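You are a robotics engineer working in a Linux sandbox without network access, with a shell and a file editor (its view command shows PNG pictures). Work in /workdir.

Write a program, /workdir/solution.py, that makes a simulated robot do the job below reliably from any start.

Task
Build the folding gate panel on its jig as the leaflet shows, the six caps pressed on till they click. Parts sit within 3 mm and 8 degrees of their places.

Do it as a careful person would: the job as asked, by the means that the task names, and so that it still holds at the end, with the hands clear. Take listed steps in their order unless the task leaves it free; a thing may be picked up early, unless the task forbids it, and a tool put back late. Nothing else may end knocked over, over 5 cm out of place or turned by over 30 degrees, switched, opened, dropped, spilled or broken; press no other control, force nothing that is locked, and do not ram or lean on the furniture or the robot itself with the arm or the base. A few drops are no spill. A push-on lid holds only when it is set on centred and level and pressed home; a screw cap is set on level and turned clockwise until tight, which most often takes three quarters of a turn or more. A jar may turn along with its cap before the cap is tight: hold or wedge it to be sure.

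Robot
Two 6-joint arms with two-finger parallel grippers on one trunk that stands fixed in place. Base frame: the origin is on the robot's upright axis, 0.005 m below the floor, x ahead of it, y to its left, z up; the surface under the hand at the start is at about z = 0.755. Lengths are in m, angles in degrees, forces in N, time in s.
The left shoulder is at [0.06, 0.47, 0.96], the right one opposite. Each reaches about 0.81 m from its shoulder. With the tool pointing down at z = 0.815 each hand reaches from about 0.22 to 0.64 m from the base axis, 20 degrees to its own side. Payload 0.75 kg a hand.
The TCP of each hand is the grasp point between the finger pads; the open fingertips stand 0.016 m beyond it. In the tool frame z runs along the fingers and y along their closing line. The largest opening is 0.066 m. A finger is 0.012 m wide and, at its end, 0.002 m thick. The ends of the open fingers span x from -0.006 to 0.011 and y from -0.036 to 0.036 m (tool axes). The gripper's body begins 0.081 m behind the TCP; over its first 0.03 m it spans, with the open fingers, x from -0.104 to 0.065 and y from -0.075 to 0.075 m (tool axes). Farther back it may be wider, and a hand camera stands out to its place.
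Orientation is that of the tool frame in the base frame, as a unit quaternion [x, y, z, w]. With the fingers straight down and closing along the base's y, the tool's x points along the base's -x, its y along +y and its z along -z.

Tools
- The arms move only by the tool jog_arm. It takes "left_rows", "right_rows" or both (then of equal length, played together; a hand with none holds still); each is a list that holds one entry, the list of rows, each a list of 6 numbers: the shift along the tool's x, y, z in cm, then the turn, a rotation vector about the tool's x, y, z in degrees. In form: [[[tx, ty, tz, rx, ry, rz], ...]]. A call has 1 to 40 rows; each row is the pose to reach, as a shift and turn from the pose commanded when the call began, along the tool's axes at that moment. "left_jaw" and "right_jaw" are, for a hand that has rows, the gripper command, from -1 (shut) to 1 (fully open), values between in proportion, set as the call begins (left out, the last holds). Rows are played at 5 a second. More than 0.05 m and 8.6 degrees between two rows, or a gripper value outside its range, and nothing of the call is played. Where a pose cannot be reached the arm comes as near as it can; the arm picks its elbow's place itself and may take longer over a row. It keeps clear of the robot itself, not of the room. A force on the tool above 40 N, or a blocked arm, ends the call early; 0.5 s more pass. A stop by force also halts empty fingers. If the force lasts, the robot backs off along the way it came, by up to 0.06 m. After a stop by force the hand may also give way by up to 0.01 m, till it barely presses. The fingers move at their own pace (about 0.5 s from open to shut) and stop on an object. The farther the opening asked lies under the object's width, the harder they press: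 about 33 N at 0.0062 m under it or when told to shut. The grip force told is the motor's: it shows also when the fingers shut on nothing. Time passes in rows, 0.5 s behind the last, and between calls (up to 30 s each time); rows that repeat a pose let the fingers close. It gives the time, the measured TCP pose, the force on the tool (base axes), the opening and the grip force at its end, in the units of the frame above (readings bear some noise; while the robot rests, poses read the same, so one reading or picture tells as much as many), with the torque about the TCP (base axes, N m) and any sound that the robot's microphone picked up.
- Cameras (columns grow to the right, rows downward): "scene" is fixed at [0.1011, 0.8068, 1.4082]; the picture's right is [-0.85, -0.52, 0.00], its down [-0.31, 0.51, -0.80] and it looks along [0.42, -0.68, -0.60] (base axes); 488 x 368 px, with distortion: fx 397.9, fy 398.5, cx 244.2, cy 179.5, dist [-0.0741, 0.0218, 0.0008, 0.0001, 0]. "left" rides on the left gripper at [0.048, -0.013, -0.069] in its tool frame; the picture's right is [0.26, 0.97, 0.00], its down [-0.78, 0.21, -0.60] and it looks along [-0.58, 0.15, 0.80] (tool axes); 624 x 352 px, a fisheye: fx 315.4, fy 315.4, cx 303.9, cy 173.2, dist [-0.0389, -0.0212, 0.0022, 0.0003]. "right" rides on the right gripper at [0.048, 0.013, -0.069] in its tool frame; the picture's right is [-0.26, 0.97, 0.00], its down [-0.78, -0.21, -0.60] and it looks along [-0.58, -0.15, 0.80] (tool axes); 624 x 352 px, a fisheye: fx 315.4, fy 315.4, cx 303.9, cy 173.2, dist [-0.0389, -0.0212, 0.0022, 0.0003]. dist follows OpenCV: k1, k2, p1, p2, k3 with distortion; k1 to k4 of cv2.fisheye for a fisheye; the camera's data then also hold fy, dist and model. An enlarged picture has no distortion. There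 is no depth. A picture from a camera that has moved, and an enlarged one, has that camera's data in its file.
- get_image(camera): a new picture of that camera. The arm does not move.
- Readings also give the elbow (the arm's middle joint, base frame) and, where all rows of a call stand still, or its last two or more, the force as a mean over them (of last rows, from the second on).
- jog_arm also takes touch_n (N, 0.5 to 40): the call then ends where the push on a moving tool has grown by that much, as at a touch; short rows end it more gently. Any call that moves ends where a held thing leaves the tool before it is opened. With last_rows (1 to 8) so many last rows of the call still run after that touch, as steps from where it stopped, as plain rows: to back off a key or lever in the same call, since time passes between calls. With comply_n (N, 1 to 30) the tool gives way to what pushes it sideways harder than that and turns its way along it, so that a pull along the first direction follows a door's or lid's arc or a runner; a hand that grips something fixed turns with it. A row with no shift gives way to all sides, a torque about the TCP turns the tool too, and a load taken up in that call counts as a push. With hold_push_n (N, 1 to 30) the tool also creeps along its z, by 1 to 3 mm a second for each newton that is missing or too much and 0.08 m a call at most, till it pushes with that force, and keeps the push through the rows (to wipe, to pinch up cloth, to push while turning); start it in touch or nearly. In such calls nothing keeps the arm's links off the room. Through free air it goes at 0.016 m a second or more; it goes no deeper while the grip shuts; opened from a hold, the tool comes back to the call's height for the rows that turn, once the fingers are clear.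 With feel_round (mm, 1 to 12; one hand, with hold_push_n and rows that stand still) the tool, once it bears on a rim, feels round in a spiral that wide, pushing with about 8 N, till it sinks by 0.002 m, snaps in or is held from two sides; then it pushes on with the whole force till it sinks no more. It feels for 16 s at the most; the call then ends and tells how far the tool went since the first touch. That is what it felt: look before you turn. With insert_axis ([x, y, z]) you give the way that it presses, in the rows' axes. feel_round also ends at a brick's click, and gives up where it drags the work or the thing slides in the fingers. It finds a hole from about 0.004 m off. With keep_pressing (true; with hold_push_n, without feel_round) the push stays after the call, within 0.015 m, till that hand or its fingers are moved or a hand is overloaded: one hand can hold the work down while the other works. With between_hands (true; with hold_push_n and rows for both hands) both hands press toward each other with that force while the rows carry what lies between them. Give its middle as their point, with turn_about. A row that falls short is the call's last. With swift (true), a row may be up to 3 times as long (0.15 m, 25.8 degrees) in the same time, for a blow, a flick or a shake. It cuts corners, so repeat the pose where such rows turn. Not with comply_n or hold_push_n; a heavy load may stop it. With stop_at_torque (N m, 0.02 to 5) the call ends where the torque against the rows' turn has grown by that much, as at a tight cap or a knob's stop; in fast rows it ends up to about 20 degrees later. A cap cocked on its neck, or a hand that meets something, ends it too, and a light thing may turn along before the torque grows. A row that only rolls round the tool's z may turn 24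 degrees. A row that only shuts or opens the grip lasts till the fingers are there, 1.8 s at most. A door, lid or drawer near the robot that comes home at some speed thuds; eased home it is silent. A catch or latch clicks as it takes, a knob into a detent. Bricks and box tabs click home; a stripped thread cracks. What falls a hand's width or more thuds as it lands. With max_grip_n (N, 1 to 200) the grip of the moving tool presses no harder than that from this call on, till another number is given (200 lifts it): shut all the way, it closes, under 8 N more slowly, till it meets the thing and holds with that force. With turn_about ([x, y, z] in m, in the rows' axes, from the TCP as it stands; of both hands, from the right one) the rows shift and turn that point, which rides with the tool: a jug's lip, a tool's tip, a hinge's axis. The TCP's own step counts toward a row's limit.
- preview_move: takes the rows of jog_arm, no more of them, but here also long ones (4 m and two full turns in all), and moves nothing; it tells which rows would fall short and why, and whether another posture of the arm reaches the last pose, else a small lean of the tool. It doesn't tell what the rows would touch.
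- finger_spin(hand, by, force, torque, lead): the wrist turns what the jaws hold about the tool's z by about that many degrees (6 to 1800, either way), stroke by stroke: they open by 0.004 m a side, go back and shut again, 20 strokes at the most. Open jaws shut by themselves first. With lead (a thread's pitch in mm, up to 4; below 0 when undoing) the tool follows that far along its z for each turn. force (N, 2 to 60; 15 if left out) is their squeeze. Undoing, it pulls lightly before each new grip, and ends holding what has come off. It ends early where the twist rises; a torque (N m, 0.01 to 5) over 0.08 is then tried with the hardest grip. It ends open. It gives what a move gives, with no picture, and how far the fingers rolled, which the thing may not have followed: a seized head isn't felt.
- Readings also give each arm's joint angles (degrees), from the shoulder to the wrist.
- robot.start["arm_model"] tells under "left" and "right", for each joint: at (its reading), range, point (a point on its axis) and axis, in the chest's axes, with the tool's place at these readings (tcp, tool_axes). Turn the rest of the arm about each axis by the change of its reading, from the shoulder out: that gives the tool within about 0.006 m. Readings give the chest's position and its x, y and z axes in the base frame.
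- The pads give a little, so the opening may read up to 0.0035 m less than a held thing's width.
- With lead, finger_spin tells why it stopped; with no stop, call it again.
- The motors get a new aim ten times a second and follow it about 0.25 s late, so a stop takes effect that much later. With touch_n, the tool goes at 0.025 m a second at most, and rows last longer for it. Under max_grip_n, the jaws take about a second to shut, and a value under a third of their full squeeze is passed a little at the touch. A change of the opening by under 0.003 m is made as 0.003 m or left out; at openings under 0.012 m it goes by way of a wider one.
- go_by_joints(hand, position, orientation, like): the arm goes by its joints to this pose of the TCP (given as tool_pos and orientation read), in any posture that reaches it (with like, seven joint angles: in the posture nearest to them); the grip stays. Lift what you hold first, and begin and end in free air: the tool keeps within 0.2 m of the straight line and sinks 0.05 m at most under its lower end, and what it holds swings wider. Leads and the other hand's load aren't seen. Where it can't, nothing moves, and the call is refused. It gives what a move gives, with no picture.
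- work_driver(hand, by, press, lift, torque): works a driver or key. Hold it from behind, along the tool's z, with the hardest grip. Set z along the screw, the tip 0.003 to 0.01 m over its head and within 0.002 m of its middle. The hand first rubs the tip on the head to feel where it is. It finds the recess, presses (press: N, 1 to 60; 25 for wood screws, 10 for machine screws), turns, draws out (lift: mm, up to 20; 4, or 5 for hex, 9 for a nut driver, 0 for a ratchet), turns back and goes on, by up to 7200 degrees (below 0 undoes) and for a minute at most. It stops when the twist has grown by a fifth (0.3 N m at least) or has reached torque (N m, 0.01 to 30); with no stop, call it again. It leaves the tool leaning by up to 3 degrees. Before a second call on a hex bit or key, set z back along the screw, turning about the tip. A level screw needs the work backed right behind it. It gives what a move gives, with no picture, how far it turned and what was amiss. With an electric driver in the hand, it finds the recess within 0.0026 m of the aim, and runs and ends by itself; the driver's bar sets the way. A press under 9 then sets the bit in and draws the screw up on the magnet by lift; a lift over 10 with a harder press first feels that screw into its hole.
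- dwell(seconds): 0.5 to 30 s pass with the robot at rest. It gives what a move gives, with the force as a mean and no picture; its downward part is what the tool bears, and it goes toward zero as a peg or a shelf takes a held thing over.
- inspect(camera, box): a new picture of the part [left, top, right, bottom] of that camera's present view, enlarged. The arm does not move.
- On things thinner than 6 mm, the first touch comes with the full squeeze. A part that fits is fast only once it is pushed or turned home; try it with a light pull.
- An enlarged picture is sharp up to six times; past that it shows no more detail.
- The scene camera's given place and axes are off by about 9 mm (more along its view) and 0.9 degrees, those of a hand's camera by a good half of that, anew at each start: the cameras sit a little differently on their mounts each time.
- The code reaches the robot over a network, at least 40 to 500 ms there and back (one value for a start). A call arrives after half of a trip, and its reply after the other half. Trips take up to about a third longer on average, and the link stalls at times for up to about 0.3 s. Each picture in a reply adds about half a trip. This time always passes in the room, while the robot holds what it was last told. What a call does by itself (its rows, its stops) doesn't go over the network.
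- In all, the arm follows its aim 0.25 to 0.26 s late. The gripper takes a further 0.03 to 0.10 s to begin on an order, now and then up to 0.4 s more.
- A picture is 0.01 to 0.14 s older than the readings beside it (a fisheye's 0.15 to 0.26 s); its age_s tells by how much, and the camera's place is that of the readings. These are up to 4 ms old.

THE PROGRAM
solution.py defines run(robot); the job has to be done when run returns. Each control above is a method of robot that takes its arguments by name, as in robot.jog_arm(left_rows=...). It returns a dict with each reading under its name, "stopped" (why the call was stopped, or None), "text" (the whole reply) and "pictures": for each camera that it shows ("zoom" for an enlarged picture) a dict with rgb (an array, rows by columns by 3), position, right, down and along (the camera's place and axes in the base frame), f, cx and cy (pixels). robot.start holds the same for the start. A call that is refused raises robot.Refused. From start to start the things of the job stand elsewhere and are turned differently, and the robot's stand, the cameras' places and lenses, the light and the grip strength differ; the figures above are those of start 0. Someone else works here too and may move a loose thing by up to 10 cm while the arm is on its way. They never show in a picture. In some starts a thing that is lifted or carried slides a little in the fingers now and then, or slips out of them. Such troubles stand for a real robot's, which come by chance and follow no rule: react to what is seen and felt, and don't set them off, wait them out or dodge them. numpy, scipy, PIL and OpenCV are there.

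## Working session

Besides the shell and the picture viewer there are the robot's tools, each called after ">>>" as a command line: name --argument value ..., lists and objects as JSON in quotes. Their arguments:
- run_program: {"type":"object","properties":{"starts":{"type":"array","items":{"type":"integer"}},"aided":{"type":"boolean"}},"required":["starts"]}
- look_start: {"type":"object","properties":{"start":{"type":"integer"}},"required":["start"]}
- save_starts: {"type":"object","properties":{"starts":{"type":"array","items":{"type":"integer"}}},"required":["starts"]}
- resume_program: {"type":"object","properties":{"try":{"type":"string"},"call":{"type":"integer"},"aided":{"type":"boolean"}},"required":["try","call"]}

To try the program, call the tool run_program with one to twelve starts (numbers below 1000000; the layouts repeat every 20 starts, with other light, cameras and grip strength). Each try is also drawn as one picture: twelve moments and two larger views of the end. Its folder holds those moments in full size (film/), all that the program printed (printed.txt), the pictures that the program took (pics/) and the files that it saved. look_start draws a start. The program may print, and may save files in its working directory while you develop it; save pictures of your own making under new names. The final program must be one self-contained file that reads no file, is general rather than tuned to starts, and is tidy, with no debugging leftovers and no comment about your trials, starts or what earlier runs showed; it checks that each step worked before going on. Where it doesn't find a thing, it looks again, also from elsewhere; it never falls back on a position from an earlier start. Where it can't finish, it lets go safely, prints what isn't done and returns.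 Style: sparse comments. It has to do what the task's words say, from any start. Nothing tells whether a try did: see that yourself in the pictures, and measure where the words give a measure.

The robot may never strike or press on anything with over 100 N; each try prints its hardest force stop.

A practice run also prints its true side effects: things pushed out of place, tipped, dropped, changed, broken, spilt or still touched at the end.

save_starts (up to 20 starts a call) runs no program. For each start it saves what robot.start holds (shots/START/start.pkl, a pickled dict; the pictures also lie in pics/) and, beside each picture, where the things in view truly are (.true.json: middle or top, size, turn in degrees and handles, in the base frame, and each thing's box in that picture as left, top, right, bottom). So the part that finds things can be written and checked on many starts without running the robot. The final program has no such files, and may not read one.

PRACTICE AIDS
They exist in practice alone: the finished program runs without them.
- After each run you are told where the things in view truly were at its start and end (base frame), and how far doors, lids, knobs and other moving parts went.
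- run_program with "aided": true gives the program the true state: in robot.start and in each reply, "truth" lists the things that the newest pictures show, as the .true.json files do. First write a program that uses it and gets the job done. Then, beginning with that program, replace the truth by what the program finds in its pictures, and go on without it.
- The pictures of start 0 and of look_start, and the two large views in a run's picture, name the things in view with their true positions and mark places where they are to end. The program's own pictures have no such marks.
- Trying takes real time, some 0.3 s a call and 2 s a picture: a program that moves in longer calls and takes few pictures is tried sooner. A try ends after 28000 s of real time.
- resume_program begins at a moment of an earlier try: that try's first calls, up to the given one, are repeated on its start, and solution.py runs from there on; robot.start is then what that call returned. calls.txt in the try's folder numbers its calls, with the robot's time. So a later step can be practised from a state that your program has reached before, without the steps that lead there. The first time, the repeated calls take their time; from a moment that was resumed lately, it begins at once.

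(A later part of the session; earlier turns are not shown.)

```bash
cd /workdir && cat src/d_map.py
```

```text
# ---------------------------------------------------------------- the bench

TABLE_Z = 755.0
CLEAR = TABLE_Z + 110
TRAYS = ('post tray', 'slat tray')
STOCK = {'slat tray': ('plain slat', 'riveted slat', 'cap'), 'post tray': ('post', 'spacer')}
SIGHTS = (((0, 0), 0), ((-70, -40), 0.7), ((-30, 60), -0.7), ((110, -90), 0.7), ((110, 90), -0.7),
          ((-130, 140), 0), ((-130, -140), 0))
PARTS = {'post': 3, 'riveted slat': 2, 'plain slat': 2, 'spacer': 4, 'cap': 6}


def motion(jig, other):
    """From one pose of the jig to another, the short way round."""
    return min([other.pose @ spin('z', a) @ inv(jig.pose) for a in (0, np.pi)], key=lambda T: abs(yaw_of(T)))


class Relief:
    """Heights of some bodies on a 1 mm grid."""

    CORNER = np.array([-200.0, -1300.0])

    def __init__(self, bodies, margin=0):
        self.grid = np.full((1300, 2600), TABLE_Z, np.float32)
        clouds = [apply(body.pose, solid.points) for body in bodies for solid in body.solids]
        for cloud in sorted(clouds, key=lambda c: c[:, 2].max()):
            corners = (cloud[:, :2] - self.CORNER)[:, ::-1].round().astype(np.int32)
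            cv2.fillConvexPoly(self.grid, cv2.convexHull(np.ascontiguousarray(corners)), cloud[:, 2].max())
        if margin:
            self.grid = cv2.dilate(self.grid, cv2.getStructuringElement(cv2.MORPH_ELLIPSE, (2 * margin + 1,) * 2))

    def under(self, points):
        cells = np.clip((points[..., :2] - self.CORNER).round(), 0, np.subtract(self.grid.shape, 1)).astype(int)
        return self.grid[cells[..., 0], cells[..., 1]]


class Bench:
    """The map of the things on the table, and the two arms that look at them."""

    def __init__(self, robot):
        calibration = Calibration()
        self.arms = [Arm(robot, hand, calibration) for hand in SIDE]
        self.bodies, self.jig = [], None
        self.parked, self.leads, self.surveyed = set(), [], False
        self.daring, self.misfits, self.mishaps = 0.0, 0, []

    def all(self, *kinds):
        return [body for body in self.bodies if body.kind in kinds or family(body.kind) in kinds]

    def nearest_arm(self, place):
        return min(self.arms, key=lambda arm: norm(SHOULDER[arm.hand][:2] - place[:2]))

    def park(self, arm):
        if arm not in self.parked:
            self.rise(arm)
            rest = backward(arm.hand, tool_pose(320, 440 * SIDE[arm.hand], 1080, 0, 10 * DEG))
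            arm.swing(self.route(arm, np.r_[rest[:5], arm.q[5]]))
            self.parked.add(arm)

    def rise(self, arm, lift=None, step=20.0):
        """Lifts the tool straight up, by default clear of all parts, and draws it in where the arm is too short."""
        tool = arm.pose()
        lift = CLEAR - tool[2, 3] if lift is None else lift
        inward = (SHOULDER[arm.hand] - tool[:3, 3])[:2]
        if lift > 15:
            goals = shift(*(np.arange(0, 80, 4)[:, None] * inward / norm(inward)).T, lift) @ tool
            arm.glide(goals[np.minimum(arm.room(goals), -3 * DEG).argmax()], step)

    def travel(self, arm, tool):
        """Takes one arm to a pose above the table, with the other out of its way."""
        for other in self.arms:
            if other is not arm:
                self.park(other)
        self.parked.discard(arm)
        q = arm.joints(tool)
        if joint_room(arm.hand, q) < -4 * DEG:
            raise Trouble(f'the {arm.hand} arm cannot reach there')
        self.rise(arm, min(CLEAR, tool[2, 3]) - arm.pose()[2, 3])
        arm.swing(self.route(arm, q))

    def route(self, arm, goal):
        """Stops for a move by the joints, drawn in and up as far as the hand and its load need to pass clear."""
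        points = np.r_[np.concatenate(PALM), [[0, 0, 16]]]
        if arm.held:
            points = np.r_[points, apply(arm.hold, arm.held.solids[0].points)]
        for share in np.linspace(0, 1, 7):
            stops = np.array([arm.q, arm.q, goal, goal])
            stops[1:3, 1:3] += share * (np.array([-5, 0]) * DEG - stops[1:3, 1:3])
            swept = apply(arm.pose(np.r_[np.linspace(stops[1], stops[2], 25), stops[::3]]), points)
            lowest, beyond = swept[..., 2].min(1), intrusion(self, swept, 15) if self.jig else np.zeros(27)
            if lowest.min() > min(lowest[-2:].min() - 3, TABLE_Z + 90) and beyond.max() < beyond[-2:].max() + 3:
                break
        return stops[1:] if share else [goal]

    def hover(self, arm, place, height, turn=0.0):
        """Puts the camera where it looks down on a place, which it sees best just ahead of the fingers."""
        outward = place[:2] - SHOULDER[arm.hand][:2]
        bearing = np.arctan2(outward[1], outward[0])
        aside, back = [g.ravel() for g in np.meshgrid(np.arange(-90, 91, 10) * DEG, np.arange(0.25 * height, 500, 20))]
        heading = bearing + aside
        tools = tool_pose(place[0] - back * np.cos(heading), place[1] - back * np.sin(heading),
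                          TABLE_Z + height - 85, heading, 35 * DEG)
        q = arm.joints(tools)
        cost = (back / 50 + abs(aside - turn) + 0.3 * abs(q - arm.q).max(1) + 100 * (joint_room(arm.hand, q) < 0)
                + (intrusion(self, tools[:, None, :3, 3], 60) if self.jig else 0))
        self.travel(arm, tools[np.nanargmin(cost)])

    def hand(self, arm, traced=False):
        hand = Body('hand', arm.pose(), hand_solids(arm.opening, traced))
        hand.rides = not traced
        return hand

    def look(self, arm, reach=0.0, views=None):
        """Corrects the arm's pose, the map and the hold on a part by new pictures. Tells whether they fit the map."""
        views = views or arm.views(WIDE, NARROW)
        sought = {body: body.doubt for body in self.bodies if body.doubt.size}
        camera, doubt = arm.pose() @ arm.mount, arm.camera_doubt()
        good = (self.register(arm, views, camera, doubt, sought, reach)
                or self.register(arm, views, camera, 3 * doubt, sought, 3 * reach))
        if self.jig.edges > 80 and self.jig.detail < 0.42:
            found = self.refind_jig(arm, views, camera, doubt)
            if found is not None:
                good = self.register(arm, views, found, 0.3 * doubt, sought, reach)
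        for body in self.bodies:
            body.loosen(0)
        self.misfits = 0 if good and not any(board.astray for board in self.all('jig', 'tray')) else self.misfits + 1
        return good

    def register(self, arm, views, camera, doubt, sought, reach):
        """One try at fitting the map to the pictures. Only the bodies sought keep their new poses."""
        if arm.held:
            arm.held.pose = camera @ inv(arm.mount) @ arm.hold
        height = max(camera[2, 3] - TABLE_Z, 100)
        reach = max(reach, 3, 1.5 * norm([doubt[0] + height * doubt[4], doubt[1] - height * doubt[3]]))
        before = [body.pose for body in self.bodies]
        for body in self.bodies:
            body.doubt = sought.get(body, body.loosen(0 if body is self.jig else 0.15 if body.slot else 0.7).doubt)
        hand = self.hand(arm)
        hand.pose = camera @ inv(arm.mount)
        found = fit(self.bodies + [hand], camera, doubt, views, reach)
        fixed = [body for body in self.bodies if not body.rides]
        edges, matched = sum(b.edges for b in fixed), sum(b.edges * b.match for b in fixed)
        good = matched > max(20, 0.45 * edges - 50)
        if good:
            arm.found_at(found, min(1.0, matched / 200))
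        if arm.held and arm.held.match > 0.6:
            arm.hold = arm.mount @ inv(found) @ arm.held.pose
        for body, pose in zip(self.bodies, before):
            if not (good and body in sought and body.match > 0.35):
                body.pose = pose
        if arm.held:
            arm.held.pose = arm.pose() @ arm.hold
        DEV.looked(arm, self, 'look', arm.hand[0], 'reach %.0f match %.0f/%.0f jig %.2f %.2f' % (reach, matched, edges, self.jig.match, self.jig.detail), 'cam', untwist(inv(camera) @ found) / [1, 1, 1, DEG, DEG, DEG])  # DEV
        return good

    def refind_jig(self, arm, views, camera, doubt):
        """Seeks the jig by itself, since it may have been pushed. Gives the camera's pose if that fits better."""
        trials = []
        for x, y in ((0, 0), (-12, 0), (12, 0), (0, -12), (0, 12)):
            jig = Body('jig', self.jig.pose @ shift(x, y)).loosen(5)
            hand = self.hand(arm)
            hand.pose = camera @ inv(arm.mount)
            cover = [Body(b.kind, hand.pose @ arm.hold if b.rides else b.pose) for b in self.all(*PARTS)]
            trials.append((jig, fit([jig, hand] + cover, camera, doubt, views, 12, traced=1)))
        jig, found = max(trials, key=lambda trial: trial[0].quality)
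        DEV.say('  jig %.2f %.2f -> %.2f %.2f' % (self.jig.match, self.jig.detail, jig.match, jig.detail), untwist(inv(self.jig.pose) @ jig.pose)[[0, 1, 5]] / [1, 1, DEG])  # DEV
        if jig.quality < max(0.55, self.jig.quality + 0.15):
            return None
        self.move_jig(motion(self.jig, jig))
        return found

    def move_jig(self, moved):
        for body in self.bodies:
            if body is self.jig or body.slot:
                body.pose = moved @ body.pose

    def get_bearings(self, arm, last_seen):
        """Finds the open fingers and the jig in the camera of an arm whose pose is only roughly known."""
        arm.set_jaw(66.0)
        side = SIDE[arm.hand]
        places = [last_seen.place] * 3 if last_seen else [[470, 60 * side], [470, 480 * side], [250, 850 * side]]
        for place, turn in zip(places, (0.6 * side, 0.0, -0.6 * side)):
            self.hover(arm, np.array(place, float), 400, turn)
            views = arm.views(WIDE, NARROW, MEDIUM)
            hand = self.hand(arm, traced=True)
            camera = fit([hand], hand.pose @ arm.mount, np.diag([4, 4, 4, 0.004, 0.004, 0.004]), views[1:2], 12)
            DEV.say('fingers', hand.match, hand.edges, untwist(inv(arm.mount) @ inv(hand.pose) @ camera)[:3], arm.white)  # DEV
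            if hand.match < 0.6:
                continue
            arm.mount = inv(hand.pose) @ camera
            trials = []
            for pose in spot('jig', views[0], camera, [hand], TABLE_Z, camera[:2, 3], 550, 4):
                jig = Body('jig', pose).loosen(30)
                found = fit([jig, self.hand(arm)], camera, arm.camera_doubt(), views[1:], 45)
                trials.append((jig.match * (jig.edges > 150), jig, found))
            DEV.say('jig', [(round(j.match, 2), round(j.edges)) for _, j, _ in trials])  # DEV
            match, jig, found = max(trials, key=lambda t: t[0], default=(0, None, None))
            if match > 0.6:
                if not self.jig:
                    self.jig = jig.loosen(0)
                    self.bodies.append(jig)
                arm.found_at(motion(jig, self.jig) @ found, 0.5)
                self.look(arm, views=views[1:])
                self.discover_trays(arm, views[::2])
                return True
        return False

    def ready(self, arm):
        if arm.seen_at is None and not self.get_bearings(arm, self.jig):
            raise Trouble(f'the {arm.hand} camera does not find the jig')

    def try_out(self, arm, views, trials, reach, instead=None, handicap=lambda body: 0.05):
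        """The one of some trial bodies that can be fitted to the pictures best, if it beats the body it stands for."""
        for body in trials:
            near = [b for b in self.bodies if b is not instead
                    and norm(b.place - body.place) < b.solids[0].radius + body.solids[0].radius + 60]
            fit([body, self.hand(arm)] + near, arm.pose() @ arm.mount, np.zeros((6, 0)), views,
                np.clip(3 * abs(body.doubt).max(), 1.5, reach), traced=1)
        body = max(trials, key=lambda b: b.quality - handicap(b) - 3 / (b.edges + 10))
        DEV.event('try', kind=body.kind, pose=body.pose, all=[(round(b.match, 2), round(b.detail, 2), round(b.edges)) for b in trials])  # DEV
        if instead: DEV.say('  retry %.2f %.2f' % (instead.match, instead.detail), body.match, body.detail, trials.index(body), body.middle - instead.middle)  # DEV
        if body.match > 0.55 and body.edges > 25 and not (instead and body.quality < instead.quality + handicap(body)):
            return body.loosen(0)
        return None

    def follow(self, arm, part, doubt):
        """Corrects a part's pose by a look; where it fits badly, tries how else it may lie. Tells if it was seen."""
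        def unfix(body, scale, upward=0.0):
            if part.rides:
                return body.slacken(arm.pose(), scale * doubt, 0.015 * arm.by_the_pin)
            return body.loosen(scale * doubt, upward * is_bar(part.kind))

        def handicap(body):
            way = untwist(inv(part.pose) @ body.pose)
            far = 0.03 * norm(body.middle - part.middle) + 0.15 * norm(way[3:])
            return 0.08 + min(far, 0.15) if part.rides else 0.05 if is_bar(part.kind) else 0.05 + 0.03 * body.toppled
        views, before = arm.views(WIDE, NARROW), arm.pose() @ arm.hold if part.rides else part.pose
        unfix(part, 1)
        DEV_hold = arm.hold  # DEV
        good = self.look(arm, 2.5 * doubt, views)
        if min(part.match, part.detail) < (0.59 if is_bar(part.kind) and part.rides else 0.75):
            trials = [unfix(Body(part.kind, before), 0.3), unfix(Body(part.kind, before), 3, 5)]
            trials += [unfix(Body(part.kind, pose), 2 / doubt) for pose in self.other_poses(arm, part)]
            best = self.try_out(arm, views, trials, 12, part, handicap)
            if best:
                part.pose, part.match, part.detail = best.pose, best.match, best.detail
                if part.rides:
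                    arm.hold = inv(arm.pose()) @ best.pose
        self.sort_slats(arm, views[1])
        if part.kind == 'cap' and part.match > 0.5 and abs(part.pose[2, 2]) > 0.9 and not part.rides:
            self.sort_cap(arm, views[1], part)
        DEV.say('  %s %.2f %.2f/%d w %.1f' % ('load' if part.rides else 'part', part.match, part.detail, part.edges, arm.opening), untwist(inv(DEV_hold) @ arm.hold if part.rides else inv(before) @ part.pose) / [1, 1, 1, DEG, DEG, DEG])  # DEV
        return (good or part.rides) and part.match > 0.5

    def other_poses(self, arm, part):
        poses = list(part.pose @ shift(y=np.array([-7.0, 7, -14, 14, -22, 22]))) if is_bar(part.kind) else []
        if part.rides:
            tips = arm.pose() @ shift(*TIPS[0])
            moves = [shift(-4.0), shift(4.0), shift(z=4.0)]
            if part.kind == 'spacer':
                moves += [spin('y', -25 * DEG), spin('y', 25 * DEG)]
            if arm.by_the_pin:
                poses, tips, moves = [], shift(*tips[:3, 3]), spin('z', np.arange(-45, 46, 5) * DEG)
            return poses or tips @ moves @ inv(tips) @ part.pose
        relief = Relief([b for b in self.bodies if b is not part], 3)
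        ray = part.middle - apply(arm.pose(), arm.mount[:3, 3])
        for floor in {self.floor(part.kind, shift(*aside) @ part.upright, relief) for aside in turned([(9, 0)])}:
            pose = shift(*ray / ray[2] * (floor - part.upright[2, 3])) @ part.upright
            if self.floor(part.kind, pose, relief) == floor:
                poses += ([pose @ inv(part.upright) @ part.pose] if part.kind == 'post' else
                          [pose, *pose @ on_its_side(part.kind)])
        return poses

    def sort_slats(self, arm, view):
        """Tells the slats apart by the colour of the brass rivet."""
        camera = arm.pose() @ arm.mount
        patch = np.dstack([*np.mgrid[-4:4.1:0.5, -12:12.1:0.5], np.full((17, 49), 8)])
        for slat in self.spare('slat'):
            pixels = view.pixels(apply(inv(camera) @ slat.pose, patch))
            middle = pixels[::8, 16:33:8].reshape(-1, 2)
            shown = view.shows(middle) & (cast([self.hand(arm)], camera, view.rays(middle))[2] < 0)
            if shown.all() and slat.match > 0.6 and not (arm.held or slat.moves):
                tints = tint(view.colours(pixels))
                brassy = np.sort(tints[..., 1] * (tints[..., 0] > 0), axis=None)[-24]
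                DEV.event('rivet', value=brassy, pose=slat.pose)  # DEV
                slat.kind = 'riveted slat' if brassy > 0.12 else 'plain slat'
                slat.solids = SHAPES[slat.kind]

    def sort_cap(self, arm, view, cap):
        """Tells by its dark hole if a cap stands on its head."""
        rings = np.reshape(turned([(1.2, 0), (4.8, 0)]), (2, -1, 3)) + cap.middle + [0, 0, CAP_TOP / 2]
        inner, outer = np.median(view.colours(view.pixels(apply(inv(arm.pose() @ arm.mount), rings))).mean(-1), 1) + 2
        if (inner < 0.55 * outer) != cap.toppled:
            cap.pose = cap.pose @ shift(z=CAP_TOP) @ spin('y', np.pi)

    def sort_post(self, arm, view, post):
        """Tells to which side the pins of a fallen post stick out: they cross all that runs along it."""
        def pins_seen(pose):
            points = [[[0, y + along, z] for y in (-PIN_Y, PIN_Y) for along in range(-11, 12)] for z in range(19, 29)]
            pixels = view.pixels(apply(inv(arm.pose() @ arm.mount) @ pose, points))
            line = view.colours(pixels).mean((0, 2)).reshape(2, -1)
            ridges = np.median([line[:, 7:-7] - line[:, :-14], line[:, 7:-7] - line[:, 14:], 0 * line[:, 14:]], 0)
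            return np.sqrt(abs(ridges).max(1)).sum()
        poses = raised(post.upright, -0.8) @ on_its_side('post')
        DEV.say('  pins', *[pins_seen(pose) for pose in poses])  # DEV
        post.pose = max(poses, key=pins_seen)

    def floor(self, kind, pose, relief):
        """The height at which a part comes to rest there."""
        line = SHAPES[kind][0].points.max(0) * [0.3, 0.9, 0] * np.linspace(-1, 1, 41)[:, None]
        return relief.under(apply(pose, line * is_bar(kind))).max()

    def discover_trays(self, arm, views):
        camera, view = arm.pose() @ arm.mount, views[0]
        face = np.dstack([*np.mgrid[-110:110:4, -110:110:4], np.full((55, 55), 20)])
        for pose in spot('post tray', view, camera, [self.hand(arm)], TABLE_Z, camera[:2, 3],
                         1.6 * (camera[2, 3] - TABLE_Z), 4, self.all('jig', 'tray')):
            green = likeness(view.colours(view.pixels(apply(inv(camera) @ pose, face))), [GREEN]).mean()
            kinds = [kind for kind in TRAYS if not self.all(kind)
                     and (self.all('post') or (green > 0.04) == (kind == 'post tray'))]
            if kinds and all(norm(b.place - pose[:3, 3]) > 190 for b in self.all('jig', 'tray')):
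                trials = [Body(kind, pose @ spin('z', a)).loosen(25) for kind in kinds for a in (0, 90 * DEG)]
                tray = self.try_out(arm, views, trials, 25)
                if tray and tray.match > 0.7 and tray.edges > 60 and self.visible(arm, view, tray) > 0.6:
                    self.bodies.append(tray)

    def visible(self, arm, view, body):
        """The share of a body's top that is in the picture and not behind the hand."""
        camera = arm.pose() @ arm.mount
        grid = np.array(list(itertools.product(np.linspace(-1, 1, 7), np.linspace(-1, 1, 7), [1])))
        pixels = view.pixels(apply(inv(camera) @ body.pose, grid * body.solids[0].points.max(0)))
        return np.mean(view.shows(pixels) & (cast([self.hand(arm)], camera, view.rays(pixels))[2] < 0))

    def coloured(self, arm, view, body):
        """How much of what should show of a body has its colour."""
        camera, solid = arm.pose() @ arm.mount, body.solids[0]
        grid = np.array(list(itertools.product(np.linspace(-0.8, 0.8, 11), np.linspace(-0.8, 0.8, 21), [1])))
        pixels = view.pixels(apply(inv(camera) @ body.pose, grid * solid.points.max(0)))
        _, stuff, owner = cast(self.bodies + [self.hand(arm)], camera, view.rays(pixels))
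        shown = view.shows(pixels) & (owner == self.bodies.index(body)) & (stuff == solid.stuff)
        return likeness(view.colours(pixels[None]), [solid.stuff])[0, shown].sum() / max(shown.sum(), 20)

    def discover(self, arm, views):
        """Adds to the map what the pictures show and it still lacks."""
        camera = arm.pose() @ arm.mount
        eye, hand = camera[:3, 3], self.hand(arm)
        height = eye[2] - TABLE_Z
        if len(self.all('tray')) < 2:
            self.discover_trays(arm, views)
        for kinds, tray, z in ((['post'], 0, TRAY), (['plain slat', 'riveted slat'], 1, 20.5), (['spacer'], 0, 20.0),
                               (['cap'], 1, TRAY)):
            relief = Relief([b for b in self.bodies if not b.rides], 3)
            if not self.lacking(*kinds) or not self.all(TRAYS[tray]):
                continue
            for pose in spot(kinds[0], views[0], camera, [hand], TABLE_Z + z, eye, 1.25 * height, 10):
                if not self.lacking(*kinds) or self.taken(kinds[0], pose):
                    continue
                rest = self.floor(kinds[0], pose, relief)
                on_tray = (abs(apply(inv(self.all(TRAYS[tray])[0].pose), pose[:3, 3])[:2]) < 105).all()
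                drops = {round(pose[2, 3] - rest)} | ({0} if on_tray else set())
                ray = pose[:3, 3] + [0, 0, SHAPES[kinds[0]][0].middle[2]] - eye
                poses = [shift(*(-ray / ray[2] * drop)) @ pose @ shift(y=along) for drop in drops
                         for along in ((0, -12, 12) if is_bar(kinds[0]) else (0,))]
                body = self.try_out(arm, views, [Body(self.lacking(*kinds)[0], p).loosen(7) for p in poses], 7)
                if body and not self.taken(body.kind, body.pose):
                    self.bodies.append(body)
                    if not self.lacking(*kinds) and not self.surveyed:
                        self.orient_tray(arm, views, body.kind)
        self.sort_slats(arm, views[-1])

    def orient_tray(self, arm, views, kind):
        """A tray's outline is much the same every way round, but its bars lie lengthways and off its middle."""
        bars = self.all(family(kind))
        for tray in self.all(family(kind) + ' tray'):
            row = level(*np.mean([b.place[:2] for b in bars], axis=0), TABLE_Z, yaw_of(bars[0].pose))
            trials = [Body(tray.kind, row @ spin('z', angle) @ shift(31.5)).loosen(8) for angle in (0, np.pi)]
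            best = self.try_out(arm, views, trials, 8, tray, lambda body: -1.0)
            if best and norm(best.place - tray.place) < 30:
                tray.pose = best.pose

    def taken(self, kind, pose):
        """Whether a mapped part is already there."""
        for body in self.all(*PARTS):
            size = body.solids[0].points.max(0)[:2] + 4
            if ((abs(apply(inv(body.pose), pose[:3, 3])[:2]) < size).all() and not body.rides
                    and (body.slot is None or family(body.kind) == family(kind))):
                return True
        return False

    def lacking(self, *kinds):
        return [kind for kind in kinds or PARTS if len(self.all(kind)) < PARTS[kind]]

    def spare(self, kind):
        return [body for body in self.all(kind) if not body.slot]

    def inspect(self, place, turn=0.0, height=230.0):
        arm = self.nearest_arm(place)
        try:
            self.ready(arm)
            self.hover(arm, place, height, turn)
        except Trouble as trouble:
            print(f'Looking elsewhere: {trouble}.')
            return
        if arm.jaw < 66:
            arm.set_jaw(66.0)
        views = arm.views(MEDIUM, NARROW)
        for tray in self.all('tray'):
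            tray.loosen(4)
        if self.look(arm, 8, views):
            self.discover(arm, views)

    def start_afresh(self):
        """Maps the table anew, for when the pictures no longer fit the map. What is fitted stays on the jig."""
        jig, bodies = self.jig, self.bodies
        self.bodies, self.jig, self.misfits = [], None, 0
        if not any(self.get_bearings(arm, jig) for arm in self.arms[::-1]):
            self.bodies, self.jig = bodies, jig
            raise Trouble('the jig is not to be seen')
        self.surveyed = False
        for body in bodies:
            if body.slot:
                body.pose = motion(jig, self.jig) @ body.pose
                self.bodies.append(body)

    def survey(self, kind):
        """Looks around till the map holds the jig, the trays and a spare part of that kind."""
        if not self.jig or self.misfits > 2:
            self.start_afresh()
        for turn, place in itertools.product((0, 0.9), self.leads):
            if self.lacking():
                self.inspect(place, turn)
        self.leads = []
        bearing = np.arctan2(*self.jig.place[1::-1])
        for angle in (-90, 90, 130, -130, -50, 50):
            if len(self.all('tray')) < 2:
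                self.inspect(apply(level(*self.jig.place, bearing + angle * DEG), [280, 0, 0]), height=360)
        if len(self.all('tray')) < 2:
            raise Trouble('a tray is not to be seen')
        for tray, kinds in STOCK.items():
            for offset, turn in SIGHTS[:3]:
                if not self.surveyed and (self.lacking(*kinds) or not turn):
                    self.inspect(self.all(tray)[0].place[:2] + offset, turn)
        self.surveyed = True
        boards = sorted(self.all('jig', 'tray'), key=lambda board: kind not in STOCK.get(board.kind, ()))
        for board, (offset, turn) in itertools.product(boards, SIGHTS):
            if not self.spare(kind):
                self.inspect(board.place[:2] + offset, turn)
        if not self.spare(kind):
            raise Trouble(f'no spare {kind} is to be seen')


def intrusion(bench, points, margin=0.0):
    """How far each set of points reaches behind the jig, where the leaflet stands, or past the trays' ends."""
    seen = spin('z', -np.arctan2(*bench.jig.place[1::-1]))
    ahead, aside, up = np.moveaxis(apply(seen, points), -1, 0)
    back = apply(seen @ bench.jig.pose, bench.jig.solids[0].points)[:, 0].max()
    depth = np.minimum(ahead - back - 25 + margin - 0.2 * (up - TABLE_Z), 330 - abs(aside))
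    ends = [-300, 300] + [apply(seen, tray.place)[1] for tray in bench.all('tray')]
    return np.max([0 * up, depth, aside - max(ends) - 270 + margin, min(ends) - 270 - aside + margin], (0, -1))
```

```bash
cd /workdir && cat src/e_plan.py
```

```text
# ---------------------------------------------------------------- planning

OPEN, AJAR, WIDTH = 28.0, 22.0, 16.0
RELAY = 3.0
TILTS = np.array([-45, -35, -20, -10, 0, 10, 20, 27, 35, 40, 45]) * DEG
# The fingers' lowest corner over the foot of a part: as liked, and at most.
DEPTH = {'post': (3.0, 7.0), 'slat': (-4.0, 0.8), 'spacer': (-3.0, 0.8), 'cap': (3.0, 6.0)}
MOST_DROP = {'post': 2.0, 'slat': 5.0, 'spacer': 7.0, 'cap': 1.5}
# A part that is let go leaning like this falls on to its foot.
LEANING = shift(z=3.0) @ spin('y', 20 * DEG)
ROLLS = {'post': (4, 9, 14, 20), 'slat': (3, 7)}


def wireframe(solid, count):
    return np.linspace(*solid.points[solid.edges[:, :2].T], count).reshape(-1, 3)


def hand_cloud(widest):
    """Points on the hand. On its lower faces they are so close that no pin fits between them."""
    clouds = [wireframe(Solid(points, UNSEEN), 7) for points in PALM]
    sheets = [(np.reshape(PALM[2], (2, 4, 3)), 8, (11, 5))]
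    for side, edge in itertools.product((-1, 1), (0, 1)):
        shut, wide = [np.reshape(finger_piece(FINGER, side, opening), (-1, 2, 2, 3)) for opening in (WIDTH + 1, widest)]
        sheets.append(((shut[:, edge, 0], wide[:, edge, 1]), 5, (7, 6, 4)))
        clouds.append([shut[0, :, 0].mean(0), wide[0, :, 1].mean(0)])
    for borders, columns, rows in sheets:
        lines = np.linspace(*borders, columns)
        clouds += [np.linspace(lines[:, k], lines[:, k + 1], count).reshape(-1, 3) for k, count in enumerate(rows)]
    return np.unique(np.concatenate(clouds).round(1), axis=0)


HANDS = {opening: hand_cloud(opening) for opening in (OPEN, AJAR)}


def grips(kind):
    """Tool poses in the axes of a part, and their costs. Steep ones are for a part that lies on its side."""
    tools = tool_pose(0, 0, 0, 90 * DEG, TILTS)
    height = DEPTH[family(kind)][0] - apply(tools, [[FINGER[0, 1], 0, 16], [FINGER[0, 2], 0, 16]])[..., 2].min(-1)
    ahead = (3.1 - 5.5 * np.sin(2 * TILTS)) * np.cos(TILTS) + 16 * np.sin(TILTS)
    found = [(shift(0, offset - ahead, height) @ tools, (offset / 30) ** 2)
             for offset in (range(-60, 61, 12) if is_bar(kind) else [0])]
    pinch = shift(-3.1, 0, -13.3)
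    if kind == 'cap':
        found += [(tool_pose(0, 0, z, 90 * DEG, TILTS + side * DEG) @ pinch, cost)
                  for side, z, cost in ((-90, 7, 0), (90, 7, 0), (-90, 10, 0.75), (90, 10, 0.75), (180, 7, 1))]
        found.append((shift(z=7.0) @ spin('x', np.array([-90, 90]) * DEG) @ pinch, 4))
    if kind == 'post':
        found += [(inv(side) @ poses, 4) for side in (on_its_side(kind)[0], on_its_side(kind)[0] @ spin('z', np.pi))
                  for poses, _ in found[2::3]]
        found += [(tool_pose(0, y, 23.5, 0, TILTS + side * DEG) @ pinch, 6)
                  for side in (-90, 0, 90) for y in (-PIN_Y, PIN_Y)]
    return np.concatenate([poses for poses, _ in found]), np.array([cost for poses, cost in found for _ in poses])


def by_the_pin(grip):
    return abs(grip[..., 1, 1]) > 0.5


def rolled(pose, angle=65 * DEG):
    """A post that lies on its side, rolled back toward its foot."""
    side = np.sign(pose[2, 0])
    return pose @ shift(-7.9 * side) @ spin('y', side * angle) @ shift(7.9 * side)


def stances(kind):
    """The ways in which a part can be turned and still be the same, with their costs; a bar may also roll a little."""
    if is_bar(kind):
        rolls = np.multiply(ROLLS[family(kind)], DEG)
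        yaw, roll = [g.ravel() for g in np.meshgrid([0, np.pi], np.r_[0, rolls, -rolls])]
        return spin('z', yaw) @ spin('y', roll), 6 * abs(roll) / rolls[-1]
    return spin('z', np.arange(0, 360, 10) * DEG), np.zeros(36)


class Space:
    """The room for the hand around a part."""

    def __init__(self, bench, part, opening=OPEN):
        self.bench, self.kind, self.opening, self.hand = bench, part.kind, opening, HANDS[opening]
        self.relief = Relief([b for b in bench.bodies if b is not part], 2 if opening == OPEN else 0)

    def rate(self, arm, tools, most_lift, sight=0.5, spare=0.0):
        """The cost of working at these tool poses, and how far each must be raised to clear what lies there."""
        cost, lift = np.full(tools.shape[:-2], np.inf), np.zeros(tools.shape[:-2])
        near = (tools[..., 2, 2] < -0.6) & (abs(tools[..., 2, 1]) < 0.4)
        q = arm.joints(tools[near])
        room = np.minimum(joint_room(arm.hand, q), arm.room(raised(tools[near], 45.0)) + 3 * DEG)
        room += self.bench.daring + spare
        near[near], q, room = room > 0, q[room > 0] / DEG, room[room > 0]
        if near.any():
            points = apply(tools[near], self.hand)
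            margin = np.clip(0.7 + 0.1 * (10 - self.hand[:, 2]), 0.7, 7 if self.opening == OPEN else 1)
            lift[near] = np.maximum(0, (self.relief.under(points) + margin - points[..., 2]).max(-1))
            aslant = abs(np.arcsin(tools[near][:, 2, 0]) - 30 * DEG) / (25 * DEG)
            cost[near] = (np.exp(-room / (3 * DEG)) + (np.maximum(0, -q[:, 2] - 25) / 20) ** 2
                          + np.maximum(0, -q[:, 2] - 51) + (np.maximum(0, 30 - q[:, 4]) / 12) ** 2
                          + 0.3 * intrusion(self.bench, points) + 0.1 * lift[near]
                          + sight * aslant ** 1.5 + 3 * abs(tools[near][:, 2, 1]))
            for failed in self.bench.mishaps:
                cost[near] += 3 * np.exp(-norm((tools[near] - failed)[:, :2] / [0.3, 0.3, 0.3, 25], axis=(1, 2)) ** 2)
        cost[lift > most_lift] = np.inf
        return cost, lift

    def options(self, arm, pose, purpose, chosen):
        """For each grip, the cost, the stance and the lift of the best way to take, lay or fit the part at a pose."""
        turns, extra = stances(self.kind)
        most = np.ptp(DEPTH[family(self.kind)]) if purpose == 'take' else MOST_DROP[family(self.kind)]
        lying = abs(pose[2, 2]) < 0.7
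        cost, lift = self.rate(arm, pose @ turns @ chosen[:, None], 0.5 if lying else most,
                               2.0 if purpose == 'fit' else 0.5)
        swings = (extra > 0) | (lying and purpose == 'lay')
        cost += np.where(by_the_pin(chosen)[:, None], np.where(swings, np.inf, 6.0 * (purpose == 'fit')), extra)
        best = np.arange(len(chosen)), cost.argmin(1)
        return cost[best], turns[best[1]], lift[best]


def rests(bench, part):
    """Poses on the jig and the trays where a part can lie level for a while, to be taken anew."""
    others = [b for b in bench.bodies if b is not part]
    exact, wide = Relief(others), Relief(others, 14 if is_bar(part.kind) else 18)
    half = part.solids[0].points[:, 1].max()
    line = np.linspace(-half, half, 57) if is_bar(part.kind) else np.zeros(1)
    places = [(x, y, yaw * DEG) for x in np.linspace(-1, 1, 9) for y in np.linspace(-1, 1, 7)
              for yaw in np.arange(0, 180, 22.5 if is_bar(part.kind) else 180)]
    poses = []
    for board, (x, y, yaw) in itertools.product(bench.all('jig', 'tray'), places):
        pose = board.pose @ level(*(board.solids[0].points.max(0)[:2] - 25) * [x, y], 0, yaw)
        points = apply(pose, np.outer(line, [0, 1, 0]))
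        top = wide.under(points).max()
        borne = line[exact.under(points) > top - 0.5]
        flat = top < TABLE_Z + DECK + 1
        if len(borne) and (flat or family(part.kind) == 'slat' and top < TABLE_Z + DECK + 23) and (
                not is_bar(part.kind) or borne.min() < -40 and borne.max() > 40):
            poses.append(raised(pose, top - TABLE_Z))
    return poses


class Planner:
    """Weighs the ways to bring a part to a goal, at once or by laying it down and taking it anew."""

    def __init__(self, bench, part):
        self.bench, self.part, (self.grips, self.dislike) = bench, part, grips(part.kind)
        self.space = Space(bench, part)
        self.take = self.costs(part.pose, 'take')
        if not np.isfinite(self.take.min()):
            self.take = self.costs(part.pose, 'take', Space(bench, part, AJAR))
        in_the_way = (abs(apply(inv(bench.jig.pose), part.place)[:2]) < [150, 125]).all()
        self.take += part.failures + RELAY * (3 * part.toppled + 2 * (not in_the_way))

    def costs(self, pose, purpose, space=None):
        """By arm and grip."""
        return self.dislike / 2 + [(space or self.space).options(arm, pose, purpose, self.grips)[0]
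                                   for arm in self.bench.arms]

    def best(self, last, stops):
        """The costs of the first carry, and its stop if any, given the costs of the last putting down."""
        total, rest = self.take + last, None
        for pose in stops:
            first = self.take + self.costs(pose, 'lay') + (1 + self.part.moves) * RELAY
            if first.min() + last.min() < total.min():
                both = first + (self.costs(pose, 'take') + last).min()
                if both.min() < total.min():
                    total, rest = both, pose
        return total, rest

    def stand_up(self):
        """The same for setting a part upright that lies on its side."""
        spots = rests(self.bench, self.part)
        spots = np.array(spots[::len(spots) // (60 if is_bar(self.part.kind) else 10) + 1] or [np.eye(4)])[:, None]
        as_it_lies = spots[:, 0] @ shift(z=self.part.solids[0].middle[2]) @ shift(*-self.part.middle) @ self.part.pose
        upright = ([rolled(self.part.pose)] if self.part.kind == 'post' else
                   (spots @ headings(self.part.kind) @ LEANING).reshape(-1, 4, 4))
        last = np.array([self.costs(pose, 'lay') for pose in upright])
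        total, rest = self.best(last.min(0), (spots @ on_its_side(self.part.kind)).reshape(-1, 4, 4))
        if not np.isfinite(total.min()):
            return min([(self.take + self.costs(pose, 'lay'), pose) for pose in as_it_lies], key=lambda t: t[0].min())
        return total, upright[last.reshape(len(last), -1)[:, total.argmin()].argmin()] if rest is None else rest


def plan(bench, parts, goal):
    """The next carry toward a goal: (part, arm, grip, where to lay it down on the way or None)."""
    planners = [Planner(bench, part) for part in parts]
    last = {planner: planner.costs(goal, 'fit') for planner in planners}
    planner = min(planners, key=lambda p: (p.take + last[p]).min())
    total, rest = planner.take + last[planner], None
    handiest = min(planners, key=lambda p: p.take.min() + p.part.moves)
    if total.min() > handiest.take.min() + last[handiest].min() + RELAY:
        relay = (handiest.stand_up() if handiest.part.toppled else
                 handiest.best(last[handiest], rests(bench, handiest.part)))
        if relay[0].min() < total.min():
            planner, (total, rest) = handiest, relay
    if not np.isfinite(total.min()):
        raise NoWay(f'no arm can bring a {planner.part.kind} to its place')
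    arm, grip = np.unravel_index(total.argmin(), total.shape)
    DEV.say('PLAN', planner.part.kind, bench.arms[arm].hand, 'tilt %.0f off %.0f%s cost' % (np.arctan2(planner.grips[grip][2, 0], -planner.grips[grip][2, 2]) / DEG, apply(planner.grips[grip], TIPS[0])[1], 'pin' * bool(by_the_pin(planner.grips[grip]))), total.min(), '' if rest is None else 'rest %s' % untwist(inv(bench.jig.pose) @ rest)[[0, 1, 2, 5]])  # DEV
    return planner.part, bench.arms[arm], planner.grips[grip], rest


def plan_press(bench, cap):
    """The arm, the tool's pose in the cap's axes and the point of the fingertips with which to press on a cap."""
    tilt, heading = [g.ravel() for g in np.meshgrid(np.r_[TILTS[TILTS > 0], 50 * DEG], np.arange(0, 360, 10) * DEG)]
    point = np.array([FINGER[0, 1], 0, FINGER[0, 0]])
    poses = tool_pose(0, 0, CAP_TOP, heading, tilt) @ shift(*-point)
    space, costs = Space(bench, cap), []
    for arm in bench.arms:
        q = np.nan_to_num(arm.joints(cap.pose @ poses))
        costs.append(space.rate(arm, cap.pose @ poses, 0.0, 0.0)[0] + abs(tilt - 20 * DEG) + abs(q[:, 3])
                     + 0.5 * abs(q - arm.q).max(1))
    if not np.isfinite(np.min(costs)):
        raise Trouble('no arm can press on the cap')
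    arm, best = np.unravel_index(np.argmin(costs), np.shape(costs))
    DEV.say('PLAN press', bench.arms[arm].hand, 'tilt %.0f cost %.1f' % (tilt[best] / DEG, np.min(costs)))  # DEV
    return bench.arms[arm], poses[best], point


def plan_shift(bench, arm, tray, spacer):
    """The hold on a bare peg of the tray, and the small turn and slide of it, that bring a spacer nearest."""
    space, jig = Space(bench, spacer, AJAR), Relief([bench.jig], 6)
    rim = wireframe(tray.solids[0], 25)
    holds = (stances('cap')[0][:, None] @ grips('cap')[0][:len(TILTS)]).reshape(-1, 4, 4)
    options = []
    for peg in (solid.middle for solid in tray.solids[1:]):
        tools = tray.pose @ shift(*peg[:2], TRAY) @ holds
        first = space.rate(arm, tools, 0.0)[0] + (np.inf if bench.taken('spacer', tray.pose @ shift(*peg)) else 0)
        for pull in turned([(length, 0) for length in range(20, 90, 10)]):
            # The tray trails behind the peg, and turns as it does so.
            moved = level(*peg + pull, np.cross(peg, pull)[2] / (peg @ peg + 100 ** 2)) @ shift(*-peg)
            if (norm(moved[:3, 3]) < 38 and abs(yaw_of(moved)) < 20 * DEG
                    and jig.under(apply(tray.pose @ moved, rim)).max() == TABLE_Z):
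                moved = tray.pose @ moved @ inv(tray.pose)
                beyond = norm((apply(moved, spacer.place) - SHOULDER[arm.hand])[:2]) - 700
                cost = first + space.rate(arm, moved @ tools, 20.0)[0] + max(beyond, 0) / 2 + norm(pull) / 50
                options.append((cost.min(), inv(tray.pose) @ tools[cost.argmin()], moved))
    cost, where, moved = min(options, key=lambda option: option[0], default=(np.inf, None, None))
    if not np.isfinite(cost):
        raise NoWay('the tray cannot be drawn nearer')
    DEV.say('PLAN shift', cost, untwist(inv(tray.pose) @ moved @ tray.pose)[[0, 1, 5]], 'peg', where[:2, 3], 'r', norm((spacer.place - SHOULDER[arm.hand])[:2]), norm((apply(moved, spacer.place) - SHOULDER[arm.hand])[:2]))  # DEV
    return where, moved
```

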